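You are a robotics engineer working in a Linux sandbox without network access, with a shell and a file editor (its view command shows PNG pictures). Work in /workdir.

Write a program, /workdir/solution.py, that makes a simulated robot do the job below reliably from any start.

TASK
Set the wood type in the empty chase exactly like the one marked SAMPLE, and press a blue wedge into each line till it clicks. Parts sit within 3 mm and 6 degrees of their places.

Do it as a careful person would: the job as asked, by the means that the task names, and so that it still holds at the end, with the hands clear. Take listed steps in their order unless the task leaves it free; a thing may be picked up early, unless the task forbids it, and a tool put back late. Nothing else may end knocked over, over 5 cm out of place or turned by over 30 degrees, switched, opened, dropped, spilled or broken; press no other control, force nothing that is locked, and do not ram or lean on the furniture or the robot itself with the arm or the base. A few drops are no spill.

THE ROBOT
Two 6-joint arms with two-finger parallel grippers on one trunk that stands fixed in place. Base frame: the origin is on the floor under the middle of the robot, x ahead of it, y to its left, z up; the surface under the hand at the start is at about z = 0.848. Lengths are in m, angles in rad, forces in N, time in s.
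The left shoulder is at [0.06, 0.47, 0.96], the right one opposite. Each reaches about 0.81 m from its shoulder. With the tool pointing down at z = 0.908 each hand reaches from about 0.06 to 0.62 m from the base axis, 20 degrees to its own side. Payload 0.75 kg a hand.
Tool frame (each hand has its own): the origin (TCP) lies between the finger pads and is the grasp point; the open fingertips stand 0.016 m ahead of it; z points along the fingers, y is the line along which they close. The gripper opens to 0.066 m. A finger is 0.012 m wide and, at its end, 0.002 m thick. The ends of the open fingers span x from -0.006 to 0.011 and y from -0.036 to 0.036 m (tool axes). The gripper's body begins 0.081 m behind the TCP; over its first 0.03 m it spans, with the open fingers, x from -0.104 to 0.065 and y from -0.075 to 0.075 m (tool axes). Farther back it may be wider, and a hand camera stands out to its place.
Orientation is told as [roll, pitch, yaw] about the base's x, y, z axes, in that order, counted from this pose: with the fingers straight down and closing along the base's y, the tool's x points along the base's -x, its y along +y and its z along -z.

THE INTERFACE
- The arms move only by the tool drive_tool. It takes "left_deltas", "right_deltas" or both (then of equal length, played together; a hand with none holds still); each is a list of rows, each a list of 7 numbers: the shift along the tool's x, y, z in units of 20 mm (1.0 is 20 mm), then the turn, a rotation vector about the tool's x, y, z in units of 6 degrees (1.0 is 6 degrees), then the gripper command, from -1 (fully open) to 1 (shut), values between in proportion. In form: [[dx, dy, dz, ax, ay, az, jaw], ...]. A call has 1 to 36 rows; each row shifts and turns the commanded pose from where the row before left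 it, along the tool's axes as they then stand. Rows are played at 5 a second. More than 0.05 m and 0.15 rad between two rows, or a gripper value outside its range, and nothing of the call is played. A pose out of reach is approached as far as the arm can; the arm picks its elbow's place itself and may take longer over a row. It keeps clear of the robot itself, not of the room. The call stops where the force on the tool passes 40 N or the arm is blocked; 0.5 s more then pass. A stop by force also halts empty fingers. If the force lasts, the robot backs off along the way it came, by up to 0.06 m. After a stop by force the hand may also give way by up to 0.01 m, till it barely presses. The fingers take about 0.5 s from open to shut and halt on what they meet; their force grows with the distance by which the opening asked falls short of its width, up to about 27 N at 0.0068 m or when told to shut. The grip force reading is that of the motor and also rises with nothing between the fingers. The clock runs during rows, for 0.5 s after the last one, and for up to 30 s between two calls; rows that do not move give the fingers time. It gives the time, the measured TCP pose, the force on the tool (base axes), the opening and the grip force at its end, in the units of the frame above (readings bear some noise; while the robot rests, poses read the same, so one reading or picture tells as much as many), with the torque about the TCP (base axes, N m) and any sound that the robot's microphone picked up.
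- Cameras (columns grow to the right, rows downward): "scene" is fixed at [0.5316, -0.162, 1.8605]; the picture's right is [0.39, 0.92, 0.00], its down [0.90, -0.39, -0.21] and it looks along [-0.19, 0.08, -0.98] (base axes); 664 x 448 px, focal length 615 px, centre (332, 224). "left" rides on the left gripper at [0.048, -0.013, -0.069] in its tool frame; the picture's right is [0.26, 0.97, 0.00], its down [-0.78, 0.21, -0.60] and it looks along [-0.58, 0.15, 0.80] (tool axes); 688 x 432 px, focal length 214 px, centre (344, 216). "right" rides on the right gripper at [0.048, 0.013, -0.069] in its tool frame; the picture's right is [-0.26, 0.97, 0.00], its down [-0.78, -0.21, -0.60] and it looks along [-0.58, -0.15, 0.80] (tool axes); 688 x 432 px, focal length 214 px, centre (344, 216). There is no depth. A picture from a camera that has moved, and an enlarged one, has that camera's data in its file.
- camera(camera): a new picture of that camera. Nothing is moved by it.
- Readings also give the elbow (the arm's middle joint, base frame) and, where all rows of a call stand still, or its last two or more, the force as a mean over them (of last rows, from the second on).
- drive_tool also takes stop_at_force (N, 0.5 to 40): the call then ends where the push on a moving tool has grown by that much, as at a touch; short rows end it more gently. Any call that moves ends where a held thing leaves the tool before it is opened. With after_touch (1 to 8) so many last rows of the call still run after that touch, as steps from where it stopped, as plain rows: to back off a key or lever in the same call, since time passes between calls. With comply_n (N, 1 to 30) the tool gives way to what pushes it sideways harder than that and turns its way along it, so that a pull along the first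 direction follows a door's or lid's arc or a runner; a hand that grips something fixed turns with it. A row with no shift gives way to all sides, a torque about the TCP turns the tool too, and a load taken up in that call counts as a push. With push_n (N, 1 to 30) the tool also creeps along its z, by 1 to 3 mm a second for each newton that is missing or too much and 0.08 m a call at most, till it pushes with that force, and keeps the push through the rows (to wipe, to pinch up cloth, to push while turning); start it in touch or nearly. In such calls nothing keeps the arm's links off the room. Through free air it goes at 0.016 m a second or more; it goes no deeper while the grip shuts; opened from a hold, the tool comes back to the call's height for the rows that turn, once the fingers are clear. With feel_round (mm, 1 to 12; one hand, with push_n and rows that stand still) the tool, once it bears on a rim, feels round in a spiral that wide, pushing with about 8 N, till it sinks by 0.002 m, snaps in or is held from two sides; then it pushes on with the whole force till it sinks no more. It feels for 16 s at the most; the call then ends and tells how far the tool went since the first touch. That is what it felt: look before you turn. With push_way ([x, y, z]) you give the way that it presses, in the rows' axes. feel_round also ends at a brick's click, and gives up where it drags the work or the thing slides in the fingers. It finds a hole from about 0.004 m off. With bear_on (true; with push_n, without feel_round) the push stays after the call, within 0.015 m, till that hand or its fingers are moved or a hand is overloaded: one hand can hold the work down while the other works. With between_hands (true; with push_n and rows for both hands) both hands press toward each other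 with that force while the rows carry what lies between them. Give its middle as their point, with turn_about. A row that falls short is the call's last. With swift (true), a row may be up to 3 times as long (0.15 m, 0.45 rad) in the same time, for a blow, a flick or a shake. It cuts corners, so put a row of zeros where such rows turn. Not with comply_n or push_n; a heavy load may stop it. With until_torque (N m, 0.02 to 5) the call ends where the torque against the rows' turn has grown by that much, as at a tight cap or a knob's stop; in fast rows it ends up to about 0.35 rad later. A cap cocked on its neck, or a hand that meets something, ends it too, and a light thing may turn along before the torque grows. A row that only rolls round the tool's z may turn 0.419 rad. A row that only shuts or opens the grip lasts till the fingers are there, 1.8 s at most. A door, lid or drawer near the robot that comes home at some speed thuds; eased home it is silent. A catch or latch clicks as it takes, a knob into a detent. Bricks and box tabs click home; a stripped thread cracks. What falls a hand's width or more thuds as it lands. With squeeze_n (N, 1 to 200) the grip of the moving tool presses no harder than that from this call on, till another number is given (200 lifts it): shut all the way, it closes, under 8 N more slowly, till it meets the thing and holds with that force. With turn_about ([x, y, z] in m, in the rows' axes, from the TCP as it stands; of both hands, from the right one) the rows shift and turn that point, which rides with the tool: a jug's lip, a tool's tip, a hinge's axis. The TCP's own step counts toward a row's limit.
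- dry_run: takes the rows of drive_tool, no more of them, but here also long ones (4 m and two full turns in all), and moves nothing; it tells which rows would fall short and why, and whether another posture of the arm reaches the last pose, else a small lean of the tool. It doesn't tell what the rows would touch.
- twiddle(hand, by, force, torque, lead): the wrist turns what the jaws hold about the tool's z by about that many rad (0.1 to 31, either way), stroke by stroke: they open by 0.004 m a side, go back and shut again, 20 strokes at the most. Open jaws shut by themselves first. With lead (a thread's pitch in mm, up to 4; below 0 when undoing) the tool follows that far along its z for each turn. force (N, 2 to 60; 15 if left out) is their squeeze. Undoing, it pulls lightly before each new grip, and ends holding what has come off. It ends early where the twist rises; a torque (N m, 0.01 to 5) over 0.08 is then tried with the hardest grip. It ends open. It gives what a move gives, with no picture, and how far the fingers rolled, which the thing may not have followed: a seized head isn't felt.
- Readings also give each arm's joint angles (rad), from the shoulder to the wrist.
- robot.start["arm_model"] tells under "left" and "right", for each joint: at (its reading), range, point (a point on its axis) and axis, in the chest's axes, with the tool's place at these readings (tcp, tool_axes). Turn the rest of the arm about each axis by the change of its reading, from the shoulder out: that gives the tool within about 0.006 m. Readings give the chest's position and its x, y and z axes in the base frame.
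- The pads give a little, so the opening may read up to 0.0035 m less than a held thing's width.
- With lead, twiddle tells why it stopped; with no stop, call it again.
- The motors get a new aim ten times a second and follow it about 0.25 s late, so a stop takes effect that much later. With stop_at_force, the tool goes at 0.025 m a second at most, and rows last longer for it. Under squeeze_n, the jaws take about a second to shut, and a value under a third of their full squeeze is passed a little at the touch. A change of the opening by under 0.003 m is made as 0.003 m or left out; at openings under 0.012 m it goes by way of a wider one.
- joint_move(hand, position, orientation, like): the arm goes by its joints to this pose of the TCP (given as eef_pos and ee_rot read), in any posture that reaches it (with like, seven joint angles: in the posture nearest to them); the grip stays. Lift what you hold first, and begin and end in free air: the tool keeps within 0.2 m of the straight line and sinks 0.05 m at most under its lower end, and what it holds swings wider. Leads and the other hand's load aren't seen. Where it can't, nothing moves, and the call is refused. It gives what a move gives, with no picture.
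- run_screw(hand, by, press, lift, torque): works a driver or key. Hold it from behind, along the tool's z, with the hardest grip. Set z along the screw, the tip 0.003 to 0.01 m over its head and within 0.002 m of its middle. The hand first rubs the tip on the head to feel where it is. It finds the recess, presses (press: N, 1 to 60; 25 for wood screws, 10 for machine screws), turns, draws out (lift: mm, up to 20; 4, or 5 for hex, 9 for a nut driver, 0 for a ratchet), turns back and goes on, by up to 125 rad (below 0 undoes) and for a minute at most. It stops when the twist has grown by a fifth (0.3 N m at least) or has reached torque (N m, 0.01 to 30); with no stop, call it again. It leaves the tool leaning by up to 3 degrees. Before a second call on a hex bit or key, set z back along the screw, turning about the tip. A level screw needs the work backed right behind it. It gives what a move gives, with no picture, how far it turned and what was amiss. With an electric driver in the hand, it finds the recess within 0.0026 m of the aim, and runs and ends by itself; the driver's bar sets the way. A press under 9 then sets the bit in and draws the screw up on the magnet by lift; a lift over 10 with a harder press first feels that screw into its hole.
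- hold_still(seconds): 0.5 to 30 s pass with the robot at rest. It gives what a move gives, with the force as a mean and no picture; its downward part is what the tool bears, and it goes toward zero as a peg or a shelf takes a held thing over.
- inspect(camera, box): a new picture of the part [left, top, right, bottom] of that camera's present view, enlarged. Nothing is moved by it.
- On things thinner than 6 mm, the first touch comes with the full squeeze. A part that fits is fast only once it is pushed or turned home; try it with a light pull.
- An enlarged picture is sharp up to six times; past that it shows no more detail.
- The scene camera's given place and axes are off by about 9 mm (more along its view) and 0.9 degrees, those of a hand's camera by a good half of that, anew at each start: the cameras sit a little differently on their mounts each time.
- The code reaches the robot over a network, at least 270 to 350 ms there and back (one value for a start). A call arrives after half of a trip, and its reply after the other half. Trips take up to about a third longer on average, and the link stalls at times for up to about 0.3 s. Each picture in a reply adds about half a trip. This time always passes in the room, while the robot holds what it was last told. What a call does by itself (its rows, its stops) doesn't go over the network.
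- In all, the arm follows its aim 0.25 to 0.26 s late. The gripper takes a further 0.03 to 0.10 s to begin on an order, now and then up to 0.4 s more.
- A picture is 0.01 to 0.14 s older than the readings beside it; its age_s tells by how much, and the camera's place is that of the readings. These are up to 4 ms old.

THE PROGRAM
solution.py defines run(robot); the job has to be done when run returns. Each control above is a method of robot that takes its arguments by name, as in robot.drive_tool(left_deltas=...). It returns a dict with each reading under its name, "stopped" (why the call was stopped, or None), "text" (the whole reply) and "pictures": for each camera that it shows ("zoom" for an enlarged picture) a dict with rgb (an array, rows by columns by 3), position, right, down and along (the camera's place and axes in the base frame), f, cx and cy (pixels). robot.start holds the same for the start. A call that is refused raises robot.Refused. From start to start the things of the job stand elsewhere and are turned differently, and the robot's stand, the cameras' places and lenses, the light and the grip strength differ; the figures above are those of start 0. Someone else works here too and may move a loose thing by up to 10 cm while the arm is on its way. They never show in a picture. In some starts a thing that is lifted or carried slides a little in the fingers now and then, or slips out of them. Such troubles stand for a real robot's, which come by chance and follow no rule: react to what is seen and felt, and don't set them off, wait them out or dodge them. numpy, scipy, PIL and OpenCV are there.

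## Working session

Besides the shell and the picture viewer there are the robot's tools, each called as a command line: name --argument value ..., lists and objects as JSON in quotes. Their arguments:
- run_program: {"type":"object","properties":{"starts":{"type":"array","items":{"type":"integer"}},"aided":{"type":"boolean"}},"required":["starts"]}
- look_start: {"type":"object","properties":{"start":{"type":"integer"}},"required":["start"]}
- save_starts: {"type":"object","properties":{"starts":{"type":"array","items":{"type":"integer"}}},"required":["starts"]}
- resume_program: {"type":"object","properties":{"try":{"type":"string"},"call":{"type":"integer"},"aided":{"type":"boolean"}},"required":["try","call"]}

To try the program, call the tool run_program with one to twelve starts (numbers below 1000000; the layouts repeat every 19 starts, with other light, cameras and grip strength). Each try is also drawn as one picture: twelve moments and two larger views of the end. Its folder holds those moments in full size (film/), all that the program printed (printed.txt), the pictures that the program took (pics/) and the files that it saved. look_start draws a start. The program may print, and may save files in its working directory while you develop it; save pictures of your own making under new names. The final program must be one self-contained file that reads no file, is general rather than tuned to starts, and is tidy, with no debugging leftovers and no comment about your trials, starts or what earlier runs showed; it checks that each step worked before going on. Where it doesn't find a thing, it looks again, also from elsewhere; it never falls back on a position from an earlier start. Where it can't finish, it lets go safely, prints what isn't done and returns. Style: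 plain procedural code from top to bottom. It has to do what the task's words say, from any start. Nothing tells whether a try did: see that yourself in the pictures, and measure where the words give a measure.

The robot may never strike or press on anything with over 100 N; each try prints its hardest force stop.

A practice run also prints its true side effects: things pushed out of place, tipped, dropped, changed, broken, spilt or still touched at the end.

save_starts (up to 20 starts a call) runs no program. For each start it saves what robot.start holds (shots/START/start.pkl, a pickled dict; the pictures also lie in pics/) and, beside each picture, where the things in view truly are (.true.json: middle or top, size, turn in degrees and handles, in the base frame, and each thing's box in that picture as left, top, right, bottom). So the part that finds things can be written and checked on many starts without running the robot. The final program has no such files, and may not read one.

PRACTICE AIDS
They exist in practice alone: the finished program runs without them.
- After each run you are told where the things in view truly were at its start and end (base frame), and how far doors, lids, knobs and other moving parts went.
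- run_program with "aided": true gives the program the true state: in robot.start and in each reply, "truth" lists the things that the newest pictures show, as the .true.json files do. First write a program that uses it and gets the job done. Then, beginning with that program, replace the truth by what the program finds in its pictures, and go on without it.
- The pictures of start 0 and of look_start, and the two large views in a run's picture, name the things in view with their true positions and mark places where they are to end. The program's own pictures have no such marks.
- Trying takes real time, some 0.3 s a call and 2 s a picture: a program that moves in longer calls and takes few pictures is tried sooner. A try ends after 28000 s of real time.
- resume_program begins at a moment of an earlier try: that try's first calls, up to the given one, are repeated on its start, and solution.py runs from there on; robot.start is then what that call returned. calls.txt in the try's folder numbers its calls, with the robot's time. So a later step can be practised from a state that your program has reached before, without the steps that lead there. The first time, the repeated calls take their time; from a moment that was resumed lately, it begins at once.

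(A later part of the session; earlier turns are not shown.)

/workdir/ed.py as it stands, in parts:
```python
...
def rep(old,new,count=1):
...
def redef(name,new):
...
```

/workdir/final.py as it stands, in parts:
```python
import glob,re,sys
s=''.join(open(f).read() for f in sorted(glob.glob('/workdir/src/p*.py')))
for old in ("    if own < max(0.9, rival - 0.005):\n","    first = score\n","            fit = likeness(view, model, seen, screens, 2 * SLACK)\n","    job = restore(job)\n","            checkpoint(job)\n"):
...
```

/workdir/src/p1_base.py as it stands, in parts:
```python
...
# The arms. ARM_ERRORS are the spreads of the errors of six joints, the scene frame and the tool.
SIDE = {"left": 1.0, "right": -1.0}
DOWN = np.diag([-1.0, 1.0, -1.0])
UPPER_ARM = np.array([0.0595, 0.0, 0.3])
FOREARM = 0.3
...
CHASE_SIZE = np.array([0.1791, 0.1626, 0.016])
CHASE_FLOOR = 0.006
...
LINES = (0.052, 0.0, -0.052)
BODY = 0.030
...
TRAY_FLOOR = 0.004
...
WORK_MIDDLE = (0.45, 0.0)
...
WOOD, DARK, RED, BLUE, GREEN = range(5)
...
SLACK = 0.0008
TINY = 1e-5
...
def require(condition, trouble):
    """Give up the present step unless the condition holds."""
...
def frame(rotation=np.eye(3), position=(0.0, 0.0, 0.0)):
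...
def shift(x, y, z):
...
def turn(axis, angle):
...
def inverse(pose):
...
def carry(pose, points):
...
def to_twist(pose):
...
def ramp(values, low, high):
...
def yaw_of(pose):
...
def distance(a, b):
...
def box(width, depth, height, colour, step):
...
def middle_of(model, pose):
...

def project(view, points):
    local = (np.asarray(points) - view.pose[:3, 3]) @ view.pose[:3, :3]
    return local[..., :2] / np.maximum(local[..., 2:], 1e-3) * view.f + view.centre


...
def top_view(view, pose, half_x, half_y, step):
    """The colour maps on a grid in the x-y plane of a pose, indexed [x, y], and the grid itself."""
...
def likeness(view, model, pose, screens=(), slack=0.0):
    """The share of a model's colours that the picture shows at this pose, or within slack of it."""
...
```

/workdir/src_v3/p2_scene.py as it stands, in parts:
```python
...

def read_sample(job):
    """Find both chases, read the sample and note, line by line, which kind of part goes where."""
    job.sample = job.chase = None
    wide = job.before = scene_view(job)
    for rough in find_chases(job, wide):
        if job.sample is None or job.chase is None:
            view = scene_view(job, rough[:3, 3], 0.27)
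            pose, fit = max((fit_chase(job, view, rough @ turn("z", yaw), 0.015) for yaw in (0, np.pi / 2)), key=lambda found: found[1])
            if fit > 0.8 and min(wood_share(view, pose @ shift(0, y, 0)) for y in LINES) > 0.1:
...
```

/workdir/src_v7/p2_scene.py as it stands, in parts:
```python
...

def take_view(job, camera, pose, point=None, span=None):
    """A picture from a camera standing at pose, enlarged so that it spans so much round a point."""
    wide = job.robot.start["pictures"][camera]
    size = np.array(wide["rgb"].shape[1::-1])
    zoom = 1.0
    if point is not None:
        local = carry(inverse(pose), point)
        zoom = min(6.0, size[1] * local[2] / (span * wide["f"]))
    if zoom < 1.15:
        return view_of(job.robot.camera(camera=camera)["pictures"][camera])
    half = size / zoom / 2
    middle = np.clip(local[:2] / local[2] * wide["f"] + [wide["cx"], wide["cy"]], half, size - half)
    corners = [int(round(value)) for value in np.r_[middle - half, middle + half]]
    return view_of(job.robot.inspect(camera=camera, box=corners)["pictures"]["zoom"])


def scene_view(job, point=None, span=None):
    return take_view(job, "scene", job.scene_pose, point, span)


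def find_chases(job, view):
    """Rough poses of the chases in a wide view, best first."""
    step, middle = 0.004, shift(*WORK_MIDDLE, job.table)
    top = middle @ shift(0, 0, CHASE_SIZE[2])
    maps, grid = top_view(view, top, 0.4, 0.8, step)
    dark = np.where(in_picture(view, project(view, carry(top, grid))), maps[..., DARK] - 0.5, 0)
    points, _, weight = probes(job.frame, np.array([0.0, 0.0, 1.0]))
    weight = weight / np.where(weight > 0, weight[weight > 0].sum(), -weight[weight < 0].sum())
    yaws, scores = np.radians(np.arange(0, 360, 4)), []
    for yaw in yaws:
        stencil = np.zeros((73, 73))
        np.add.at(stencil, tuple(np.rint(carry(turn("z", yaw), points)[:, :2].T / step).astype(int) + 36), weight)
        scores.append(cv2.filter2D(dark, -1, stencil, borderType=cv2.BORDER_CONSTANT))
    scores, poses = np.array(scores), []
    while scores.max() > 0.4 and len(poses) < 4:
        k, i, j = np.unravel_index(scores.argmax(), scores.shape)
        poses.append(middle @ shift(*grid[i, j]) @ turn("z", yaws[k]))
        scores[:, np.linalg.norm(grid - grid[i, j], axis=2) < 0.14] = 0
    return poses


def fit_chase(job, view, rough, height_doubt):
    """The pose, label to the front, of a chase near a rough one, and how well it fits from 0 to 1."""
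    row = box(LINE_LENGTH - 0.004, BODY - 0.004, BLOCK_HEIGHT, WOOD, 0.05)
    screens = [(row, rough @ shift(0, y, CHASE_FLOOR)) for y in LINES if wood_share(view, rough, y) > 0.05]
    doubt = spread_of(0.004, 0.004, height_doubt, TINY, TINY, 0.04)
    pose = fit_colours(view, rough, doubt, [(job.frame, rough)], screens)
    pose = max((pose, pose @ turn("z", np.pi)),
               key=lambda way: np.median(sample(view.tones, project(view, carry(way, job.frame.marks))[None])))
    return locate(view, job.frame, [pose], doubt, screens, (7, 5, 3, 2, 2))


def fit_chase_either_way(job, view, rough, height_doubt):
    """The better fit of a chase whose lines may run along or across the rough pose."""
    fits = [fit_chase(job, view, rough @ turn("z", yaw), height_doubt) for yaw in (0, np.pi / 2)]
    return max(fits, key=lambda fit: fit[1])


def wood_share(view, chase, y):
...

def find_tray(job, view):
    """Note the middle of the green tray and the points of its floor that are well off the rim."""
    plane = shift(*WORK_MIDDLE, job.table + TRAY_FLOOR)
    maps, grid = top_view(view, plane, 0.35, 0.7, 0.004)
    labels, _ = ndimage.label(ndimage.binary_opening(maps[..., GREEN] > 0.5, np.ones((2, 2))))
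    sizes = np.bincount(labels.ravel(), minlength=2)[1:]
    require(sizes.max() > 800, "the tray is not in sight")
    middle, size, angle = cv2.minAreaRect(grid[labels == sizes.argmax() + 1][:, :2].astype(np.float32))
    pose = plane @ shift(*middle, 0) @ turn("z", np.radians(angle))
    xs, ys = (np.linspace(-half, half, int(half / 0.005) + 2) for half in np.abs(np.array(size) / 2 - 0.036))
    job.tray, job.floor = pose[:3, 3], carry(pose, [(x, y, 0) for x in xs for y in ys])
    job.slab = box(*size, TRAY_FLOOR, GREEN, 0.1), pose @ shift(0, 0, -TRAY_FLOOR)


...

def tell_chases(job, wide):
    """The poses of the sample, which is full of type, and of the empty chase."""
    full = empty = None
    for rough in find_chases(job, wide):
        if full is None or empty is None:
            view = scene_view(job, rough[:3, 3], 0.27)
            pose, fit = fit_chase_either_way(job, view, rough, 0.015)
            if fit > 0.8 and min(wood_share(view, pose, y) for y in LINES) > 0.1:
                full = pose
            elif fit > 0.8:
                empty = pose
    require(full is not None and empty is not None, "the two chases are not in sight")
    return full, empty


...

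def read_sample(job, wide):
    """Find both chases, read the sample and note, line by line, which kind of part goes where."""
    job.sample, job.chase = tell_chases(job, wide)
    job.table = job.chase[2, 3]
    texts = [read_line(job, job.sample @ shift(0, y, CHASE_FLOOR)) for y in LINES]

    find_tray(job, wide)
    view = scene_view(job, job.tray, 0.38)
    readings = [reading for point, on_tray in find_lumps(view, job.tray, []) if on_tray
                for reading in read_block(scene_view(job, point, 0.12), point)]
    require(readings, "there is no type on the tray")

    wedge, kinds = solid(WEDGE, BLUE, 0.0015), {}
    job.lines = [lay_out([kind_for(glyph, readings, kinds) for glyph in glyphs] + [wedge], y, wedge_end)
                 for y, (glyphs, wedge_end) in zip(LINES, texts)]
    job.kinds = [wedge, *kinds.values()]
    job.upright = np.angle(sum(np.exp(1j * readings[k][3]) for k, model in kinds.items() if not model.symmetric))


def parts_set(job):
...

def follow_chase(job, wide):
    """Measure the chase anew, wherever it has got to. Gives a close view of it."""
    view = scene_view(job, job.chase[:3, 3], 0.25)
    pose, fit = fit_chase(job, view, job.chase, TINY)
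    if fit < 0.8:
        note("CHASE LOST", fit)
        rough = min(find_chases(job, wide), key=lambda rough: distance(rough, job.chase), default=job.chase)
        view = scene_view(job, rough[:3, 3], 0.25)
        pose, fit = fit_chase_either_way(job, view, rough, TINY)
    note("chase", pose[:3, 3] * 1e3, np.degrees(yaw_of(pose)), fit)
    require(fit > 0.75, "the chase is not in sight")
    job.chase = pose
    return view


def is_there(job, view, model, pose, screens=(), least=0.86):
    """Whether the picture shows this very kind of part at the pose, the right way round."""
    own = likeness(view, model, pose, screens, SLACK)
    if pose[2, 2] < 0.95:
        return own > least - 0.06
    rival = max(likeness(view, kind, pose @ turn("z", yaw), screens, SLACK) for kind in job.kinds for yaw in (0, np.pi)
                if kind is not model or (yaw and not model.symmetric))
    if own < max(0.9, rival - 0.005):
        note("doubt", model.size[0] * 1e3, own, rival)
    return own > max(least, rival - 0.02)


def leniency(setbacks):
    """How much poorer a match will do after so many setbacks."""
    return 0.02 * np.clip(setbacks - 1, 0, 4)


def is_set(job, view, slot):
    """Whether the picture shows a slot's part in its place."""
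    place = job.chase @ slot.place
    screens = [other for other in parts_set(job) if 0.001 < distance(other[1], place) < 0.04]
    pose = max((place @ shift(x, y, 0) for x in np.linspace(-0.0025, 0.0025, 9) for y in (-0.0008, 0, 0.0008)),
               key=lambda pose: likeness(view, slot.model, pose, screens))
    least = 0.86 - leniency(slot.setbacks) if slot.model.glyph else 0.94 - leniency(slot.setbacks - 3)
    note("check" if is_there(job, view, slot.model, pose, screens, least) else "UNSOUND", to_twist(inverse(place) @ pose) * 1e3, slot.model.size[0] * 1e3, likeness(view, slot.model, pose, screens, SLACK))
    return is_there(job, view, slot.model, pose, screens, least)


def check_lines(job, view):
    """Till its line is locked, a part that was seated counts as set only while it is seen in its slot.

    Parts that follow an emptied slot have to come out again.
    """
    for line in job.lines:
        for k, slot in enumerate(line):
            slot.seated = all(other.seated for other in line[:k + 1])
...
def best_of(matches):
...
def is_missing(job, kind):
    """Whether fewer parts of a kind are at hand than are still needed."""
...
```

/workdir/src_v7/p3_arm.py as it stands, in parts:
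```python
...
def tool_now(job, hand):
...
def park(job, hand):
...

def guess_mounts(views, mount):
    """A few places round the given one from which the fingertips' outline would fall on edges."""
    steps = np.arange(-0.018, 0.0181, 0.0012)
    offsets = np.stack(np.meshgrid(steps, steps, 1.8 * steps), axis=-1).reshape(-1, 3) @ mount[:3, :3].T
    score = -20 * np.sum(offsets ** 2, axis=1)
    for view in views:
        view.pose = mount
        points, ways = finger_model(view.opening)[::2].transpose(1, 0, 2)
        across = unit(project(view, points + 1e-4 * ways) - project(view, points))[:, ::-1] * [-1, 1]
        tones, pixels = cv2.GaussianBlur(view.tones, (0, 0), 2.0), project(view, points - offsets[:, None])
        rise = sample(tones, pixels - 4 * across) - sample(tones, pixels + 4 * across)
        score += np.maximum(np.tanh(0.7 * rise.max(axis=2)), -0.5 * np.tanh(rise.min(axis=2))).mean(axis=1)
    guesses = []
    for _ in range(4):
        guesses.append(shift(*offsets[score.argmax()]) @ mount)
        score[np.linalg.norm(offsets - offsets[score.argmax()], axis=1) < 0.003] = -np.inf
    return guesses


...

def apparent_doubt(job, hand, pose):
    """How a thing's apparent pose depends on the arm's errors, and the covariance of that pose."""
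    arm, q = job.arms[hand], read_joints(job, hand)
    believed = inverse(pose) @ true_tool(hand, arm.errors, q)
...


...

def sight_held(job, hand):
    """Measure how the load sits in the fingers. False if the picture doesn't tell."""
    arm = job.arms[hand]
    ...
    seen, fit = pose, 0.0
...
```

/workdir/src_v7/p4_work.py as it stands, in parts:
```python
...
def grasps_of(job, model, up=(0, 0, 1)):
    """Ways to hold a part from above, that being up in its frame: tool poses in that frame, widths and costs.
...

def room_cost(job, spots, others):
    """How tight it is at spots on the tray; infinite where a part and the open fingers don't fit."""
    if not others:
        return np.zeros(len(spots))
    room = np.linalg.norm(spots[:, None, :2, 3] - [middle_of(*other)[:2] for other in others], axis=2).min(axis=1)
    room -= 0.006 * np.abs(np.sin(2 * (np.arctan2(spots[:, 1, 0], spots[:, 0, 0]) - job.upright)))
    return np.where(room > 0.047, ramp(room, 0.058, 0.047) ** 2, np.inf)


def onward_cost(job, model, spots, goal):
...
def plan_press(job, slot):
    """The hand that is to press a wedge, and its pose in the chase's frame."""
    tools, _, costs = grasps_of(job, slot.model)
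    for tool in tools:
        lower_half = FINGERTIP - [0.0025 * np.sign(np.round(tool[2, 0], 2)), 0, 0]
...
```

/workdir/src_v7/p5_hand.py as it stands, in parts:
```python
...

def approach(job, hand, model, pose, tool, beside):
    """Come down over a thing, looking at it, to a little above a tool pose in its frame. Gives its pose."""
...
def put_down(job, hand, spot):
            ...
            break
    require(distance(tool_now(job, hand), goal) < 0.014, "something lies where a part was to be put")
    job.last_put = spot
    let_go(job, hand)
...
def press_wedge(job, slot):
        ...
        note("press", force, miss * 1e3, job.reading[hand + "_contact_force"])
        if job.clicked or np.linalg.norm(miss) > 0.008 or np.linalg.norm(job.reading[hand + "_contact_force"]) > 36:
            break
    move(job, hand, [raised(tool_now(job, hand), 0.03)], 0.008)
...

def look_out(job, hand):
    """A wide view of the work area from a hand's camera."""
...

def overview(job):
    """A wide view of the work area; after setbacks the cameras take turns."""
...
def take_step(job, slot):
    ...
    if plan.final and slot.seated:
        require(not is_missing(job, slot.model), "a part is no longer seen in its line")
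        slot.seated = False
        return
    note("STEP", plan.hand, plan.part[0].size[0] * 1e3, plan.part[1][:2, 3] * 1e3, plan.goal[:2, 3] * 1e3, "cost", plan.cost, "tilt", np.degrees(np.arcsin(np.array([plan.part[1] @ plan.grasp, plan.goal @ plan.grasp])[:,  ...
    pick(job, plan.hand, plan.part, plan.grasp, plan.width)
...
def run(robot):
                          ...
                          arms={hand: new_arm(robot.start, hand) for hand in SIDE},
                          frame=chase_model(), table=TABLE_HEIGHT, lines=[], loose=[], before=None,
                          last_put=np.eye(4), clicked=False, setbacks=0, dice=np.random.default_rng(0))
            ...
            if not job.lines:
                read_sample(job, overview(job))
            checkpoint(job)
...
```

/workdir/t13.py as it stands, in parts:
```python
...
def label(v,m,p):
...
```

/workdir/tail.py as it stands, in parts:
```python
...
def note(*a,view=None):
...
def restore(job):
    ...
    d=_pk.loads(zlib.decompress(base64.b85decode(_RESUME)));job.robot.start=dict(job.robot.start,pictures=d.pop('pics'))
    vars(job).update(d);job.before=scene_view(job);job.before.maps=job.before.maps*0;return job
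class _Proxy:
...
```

```bash
cd /workdir && export OMP_NUM_THREADS=1; python3 - <<'E'
exec(open('/workdir/ed.py').read())
import os
def cut(name):
    for f in sorted(glob.glob('/workdir/src/p*.py')):
        s=open(f).read();i=s.find('\ndef '+name+'(')
        if i>=0:
            j=s.find('\n\n\n',i+1);j=len(s) if j<0 else j
            t=s[i+1:j].rstrip('\n')+'\n\n\n';redef(name,'');return t
tv=cut('take_view')+cut('scene_view')
rep('def project(view, points):',tv+'def project(view, points):')
sg=cut('apparent_doubt')+cut('sight')+cut('sight_held')
rep('def approach(job, hand,',sg+'def approach(job, hand,')
lo=cut('look_out');cut('overview')
rep('def guess_mounts(',lo+'''def wide_view(job, camera):
    """The work area as one of the three cameras sees it."""
    if camera == "scene":
        return scene_view(job)
    view = look_out(job, camera)
    park(job, camera)
    return view


def guess_mounts(''')
os.rename('src/p2_scene.py','src/p3_scene.py');os.rename('src/p3_arm.py','src/p2_arm.py')
rep('SIDE = {"left": 1.0, "right": -1.0}\n','SIDE = {"left": 1.0, "right": -1.0}\nCAMERAS = ("scene", "right", "left")\n')

redef('find_tray','''
def green_patch(job, view):
    """The points of the largest green patch on the table."""
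    plane = shift(*WORK_MIDDLE, job.table + TRAY_FLOOR)
    maps, grid = top_view(view, plane, 0.35, 0.7, 0.004)
    labels, _ = ndimage.label(ndimage.binary_opening(maps[..., GREEN] > 0.5, np.ones((2, 2))))
    return carry(plane, grid[labels == np.bincount(labels.ravel(), minlength=2)[1:].argmax() + 1])


def find_tray(job, wide):
    """Note the middle of the green tray and the points of its floor that are well off the rim."""
    patch = green_patch(job, wide)
    for camera in CAMERAS:
        glimpse = green_patch(job, wide_view(job, camera)) if len(patch) < 800 else []
        if len(glimpse):
            patch = green_patch(job, scene_view(job, glimpse.mean(axis=0), 0.55))
    require(len(patch) >= 800, "the tray is not in sight")
    middle, size, angle = cv2.minAreaRect(patch[:, :2].astype(np.float32))
    pose = shift(*middle, job.table + TRAY_FLOOR) @ turn("z", np.radians(angle))
    xs, ys = (np.linspace(-half, half, int(half / 0.005) + 2) for half in np.abs(np.array(size) / 2 - 0.036))
    job.tray, job.floor = pose[:3, 3], carry(pose, [(x, y, 0) for x in xs for y in ys])
    job.slab = box(*size, TRAY_FLOOR, GREEN, 0.1), pose @ shift(0, 0, -TRAY_FLOOR)
''')
cut('fit_chase_either_way');cut('tell_chases')
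rep('def green_patch(','''def seek_chase(job, height_doubt, sample=None):
    """Look for a chase with one camera after another: one full of type or, given that sample, the other one."""
    for camera in CAMERAS:
        for rough in find_chases(job, wide_view(job, camera)):
            if camera != "scene":
                closer = find_chases(job, scene_view(job, rough[:3, 3], 0.4))
                rough = min(closer, key=lambda pose: distance(pose, rough), default=rough)
            view = scene_view(job, rough[:3, 3], 0.27)
            fits = [fit_chase(job, view, rough @ turn("z", yaw), height_doubt) for yaw in (0, np.pi / 2)]
            pose, fit = max(fits, key=lambda fit: fit[1])
            full = min(wood_share(view, pose, y) for y in LINES) > 0.1
            note("seek", camera, pose[:3, 3] * 1e3, fit, full)
            if fit > 0.8 - leniency(job.setbacks) and (full if sample is None else distance(pose, sample) > 0.1):
                return pose
    raise RuntimeError("a chase is not in sight")


def green_patch(''')
ln=cut('leniency');rep('def find_chases(',ln+'def find_chases(')
ws=cut('wood_share');rep('def fit_chase(',ws+'def fit_chase(')
rep('''def read_sample(job, wide):''','def read_sample(job):')
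rep('''    job.sample, job.chase = tell_chases(job, wide)
''','''    job.sample = seek_chase(job, 0.015)
    job.chase = seek_chase(job, 0.015, job.sample)
''')
rep('''    find_tray(job, wide)
    view = scene_view(job, job.tray, 0.38)
    readings''','''    find_tray(job, scene_view(job))
    view = scene_view(job, job.tray, 0.38)
    readings''')
rep('read_sample(job, overview(job))','read_sample(job)')
redef('follow_chase','''
def follow_chase(job):
    """Measure the chase anew, wherever it has got to. Gives a close view of it."""
    view = scene_view(job, job.chase[:3, 3], 0.25)
    pose, fit = fit_chase(job, view, job.chase, TINY)
    if fit < 0.8:
        note("CHASE LOST", fit)
        pose = seek_chase(job, TINY, job.sample)
        view = scene_view(job, pose[:3, 3], 0.25)
    note("chase", pose[:3, 3] * 1e3, np.degrees(yaw_of(pose)), fit)
    job.chase = pose
    return view
''')
rep('follow_chase(job, wide)','follow_chase(job)')

redef('is_set','''
def is_set(job, view, slot):
    """Whether the picture shows a slot's part in its place, and neither leaning nor riding on a wall."""
    place = job.chase @ slot.place
    screens = [other for other in parts_set(job) if 0.001 < distance(other[1], place) < 0.04]

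    def best_way(ways):
        poses = [place @ shift(x, 0, 0) @ way for x in np.linspace(-0.0025, 0.0025, 9) for way in ways]
        return best_of((likeness(view, slot.model, pose, screens), pose) for pose in poses)

    own, pose = best_way([shift(0, y, 0) for y in (-0.0008, 0, 0.0008)])
    leaning = [shift(0, side * 0.012, 0) @ turn("x", -side * 0.35) @ shift(0, -side * BODY / 2, 0) for side in (-1, 1)]
    rival, _ = best_way(leaning + [shift(0, side * 0.003, CHASE_SIZE[2] - CHASE_FLOOR) for side in (-1, 1)])
    level = own > rival - 0.04 - leniency(slot.setbacks - 3)
    least = 0.86 - leniency(slot.setbacks) if slot.model.glyph else 0.94 - leniency(slot.setbacks - 3)
    note("check" if level and is_there(job, view, slot.model, pose, screens, least) else "UNSOUND", to_twist(inverse(place) @ pose) * 1e3, own - rival, slot.model.size[0] * 1e3, likeness(view, slot.model, pose, screens, SLACK))
    return level and is_there(job, view, slot.model, pose, screens, least)
''')
bo=cut('best_of');rep('def is_there(',bo+'def is_there(')
rep('''        require(not is_missing(job, slot.model), "a part is no longer seen in its line")
        slot.seated = False
        return
''','''        slot.seated = is_missing(job, slot.model)
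        raise RuntimeError("a part is no longer seen in its line")
''')
redef('room_cost','''
def room_cost(job, spots, others):
    """How tight it is at spots on the tray; infinite where a part and the open fingers don't fit."""
    taken = np.reshape([middle_of(*other)[:2] for other in others], (-1, 2))
    room = np.linalg.norm(spots[:, None, :2, 3] - taken, axis=2).min(axis=1, initial=1.0)
    room -= 0.006 * np.abs(np.sin(2 * (np.arctan2(spots[:, 1, 0], spots[:, 0, 0]) - job.upright)))
    blocked = sum(np.linalg.norm(spots[:, :2, 3] - spot[:2, 3], axis=1) < 0.047 for spot in job.blocked[-3:])
    return np.where(room > 0.047, ramp(room, 0.058, 0.047) ** 2 + 3 * blocked, np.inf)
''')
rep('''    require(distance(tool_now(job, hand), goal) < 0.014, "something lies where a part was to be put")
''','''    if distance(tool_now(job, hand), goal) > 0.014:
        job.blocked.append(spot)
        raise RuntimeError("something lies where a part was to be put")
''')
rep('lines=[], loose=[], before=None,','lines=[], loose=[], blocked=[], before=None,')
rep('''    """The hand that is to press a wedge, and its pose in the chase's frame."""
    tools, _, costs = grasps_of(job, slot.model)
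''','''    """The hand that is to press a wedge, best with its fingertips across the line, and its pose in the chase."""
    tools, _, costs = grasps_of(job, slot.model)
    costs += np.abs(tools[:, 1, 1])
''')
rep('''        if job.clicked or np.linalg.norm(miss) > 0.008 or np.linalg.norm(job.reading[hand + "_contact_force"]) > 36:
''','''        load = np.linalg.norm(job.reading[hand + "_contact_force"])
        if job.clicked or np.linalg.norm(miss) > 0.008 or load > min(31 + 2 * job.setbacks, 37):
''')
E
sed -i 's/vars(job).update(d);/vars(job).update(d);/' tail.py; ./build.sh; python3 final.py /tmp/f.py; grep -n "^# ---\|^def " /tmp/f.py | awk '{printf "%s ", ($2 ~ /^--/ ? "\n##"$3$4$5 : $2)}' | sed 's/([^ ]*//g'; ./nt.sh 026_start3 635 665; python3 t26.py 026_start3 640 660 left
```

```text
require 
##geometry frame shift turn inverse carry from_twist to_twist unit ramp spaced yaw_of distance spread_of spread_about shoulder forward joints_for 
##modelsofthe edge_rows solid box under_glyph block_model chase_bars chase_model finger_model clearance middle_of near probes 
##pictures colour_maps view_of take_view scene_view project sample in_picture top_view in_sight 
##fittingmodelsto probes_in_view colours_at likeness unevenness fit_colours find_edges edges_in_view robust_step fit_edges locate 
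##thearms new_arm read_joints true_tool joints_to_read tool_now play set_jaws lag_of learn_lag move miss_of settle raised tool_over travel park hand_view look_out wide_view guess_mounts fit_mount calibrate 
##readingthetable leniency find_chases wood_share fit_chase seek_chase green_patch find_tray find_lumps read_glyphs glyph_gap read_line greenness measure_side read_block kind_for lay_out read_sample parts_set parts_known follow_chase best_of is_there is_set check_lines in_chase is_stray solids let_rest match match_standing match_toppled relief_shown tell_top identify is_missing missing find_changes examine survey 
##planning strain eased whim grasps_of setting_cost crowding plan_move cheapest tray_spots room_cost onward_cost others_than plan_way_clear plan_step resting_places plan_tidying plan_put_back plan_press 
##handlingtheparts apparent_doubt sight sight_held approach depth_of let_go pick put_down seat set_part press_wedge put_loads_back look_round take_step next_slot clear_hands report run #637 seat [6.4 0.2 1.8 5.5 4.3 -8.3] (-9.90 -6.40 0.80)
#638 seat [-0.7 -0.5 0.8 8.0 9.7 0.6] (2.90 4.40 6.10)
#643 chase [425.1 -155.1 830.3] -84.06 0.95
#643 check [0.0 -0.8 0.0 0.0 0.0 0.0] 19.18 0.99
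#643 check [0.0 0.0 0.0 0.0 0.0 0.0] 23.53 0.99
#643 check [0.0 0.0 0.0 0.0 0.0 0.0] 31.99 1.00
#643 check [0.0 -0.8 0.0 0.0 0.0 0.0] 13.35 0.95
#644 survey 15 missing 0
#644 STEP left 29.59 [546.4 243.7] [469.6 35.2] cost -1.34 tilt [28.6 28.6] False [-0.0 -0.0 1.0] [0.0 0.0 1.0]
#646 sight left 29.59 blur 2.16 [0.2 0.7 -0.8 -52.3 -9.6 -3.0] 0.97
#649 SETBACK the hand did not get to its place
#652 chase [425.1 -155.1 830.3] -84.06 0.94
#652 check [0.0 -0.8 0.0 0.0 0.0 0.0] 19.18 0.99
#652 check [0.0 0.0 0.0 0.0 0.0 0.0] 23.53 0.99
#652 check [0.0 0.0 0.0 0.0 0.0 0.0] 31.99 1.00
#652 check [0.0 -0.8 0.0 0.0 0.0 0.0] 13.35 0.95
#653 doubt 24.35 0.71 0.70
#654 identify 24.35 [493.4 246.9 834.3] -90.25 [-0.0 0.0 1.0] [98.8 98.8] True True
#654 survey 15 missing 0
#654 STEP left 29.59 [419.0 139.5] [469.6 35.2] cost -1.34 tilt [28.6 28.6] False [0.0 -0.0 1.0] [0.0 0.0 1.0]
#656 sight left 29.59 blur 2.14 [-0.3 -0.6 1.2 6.3 -5.7 -5.2] 0.91
#659 SETBACK the hand did not get to its place
#662 chase [425.1 -155.1 830.3] -84.07 0.95
#662 check [0.0 -0.8 -0.0 0.0 0.0 0.0] 19.18 0.99
#662 check [0.0 0.0 0.0 0.0 0.0 0.0] 23.53 0.99
#662 check [0.0 0.0 0.0 0.0 0.0 0.0] 31.99 1.00
#662 check [0.0 -0.8 0.0 0.0 0.0 0.0] 13.35 0.95
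#663 survey 15 missing 0
#663 STEP left 29.59 [419.0 139.5] [469.6 35.2] cost -0.72 tilt [28.6 28.6] False [0.0 -0.0 1.0] [0.0 0.0 1.0]
#665 sight left 29.59 blur 2.07 [0.2 -0.4 0.9 5.1 -4.3 -4.8] 0.99
640 5 [ 289.3  583.6 1015.7] [-490. -314.    0. 2049.   40. 1428. 1079.] [-7.5, -5.0, -6.5]
641 11 [ 289.3  583.6 1015.7] [-490. -314.    0. 2047.   40. 1428. 1079.] [-7.2, -5.8, -6.5]
645 18 [533.6 243.1 894. ] [ 269.  471.    0. 1587.  670.  843. 1379.] [-3.0, 1.1, 3.4]
647 4 [539.  242.7 884.1] [ 262.  524.    0. 1531.  660.  892. 1407.] [-14.6, 2.2, 3.5]
648 3 [539.6 244.4 883.1] [ 260.  527.    0. 1524.  651.  897. 1408.] [-14.1, 2.9, 0.0]
649 3 [539.3 245.  886.2] [ 260.  518.    0. 1529.  649.  897. 1407.] [4.5, -2.5, -7.0]
650 15 [ 290.   584.7 1025.1] [-476. -307.    0. 2009.   17. 1471. 1119.] [2.1, -0.8, -7.7]
655 19 [407.5 138.9 896. ] [ 627.  281.    0. 1883.  620.  592. 1702.] [-2.7, 2.7, 4.5]
657 2 [412.2 135.1 890.6] [ 627.  300.    0. 1883.  658.  555. 1651.] [1.2, -2.0, 5.6]
658 3 [414.9 137.8 895.3] [ 620.  288.    0. 1890.  665.  548. 1642.] [8.5, -7.0, -6.2]
659 4 [414.3 139.2 894.4] [ 618.  286.    0. 1890.  653.  555. 1653.] [5.5, -4.5, -6.5]
660 16 [ 290.5  590.2 1033.9] [-476. -307.    0. 1979.   -3. 1492. 1143.] [-7.9, -5.5, -6.1]
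```

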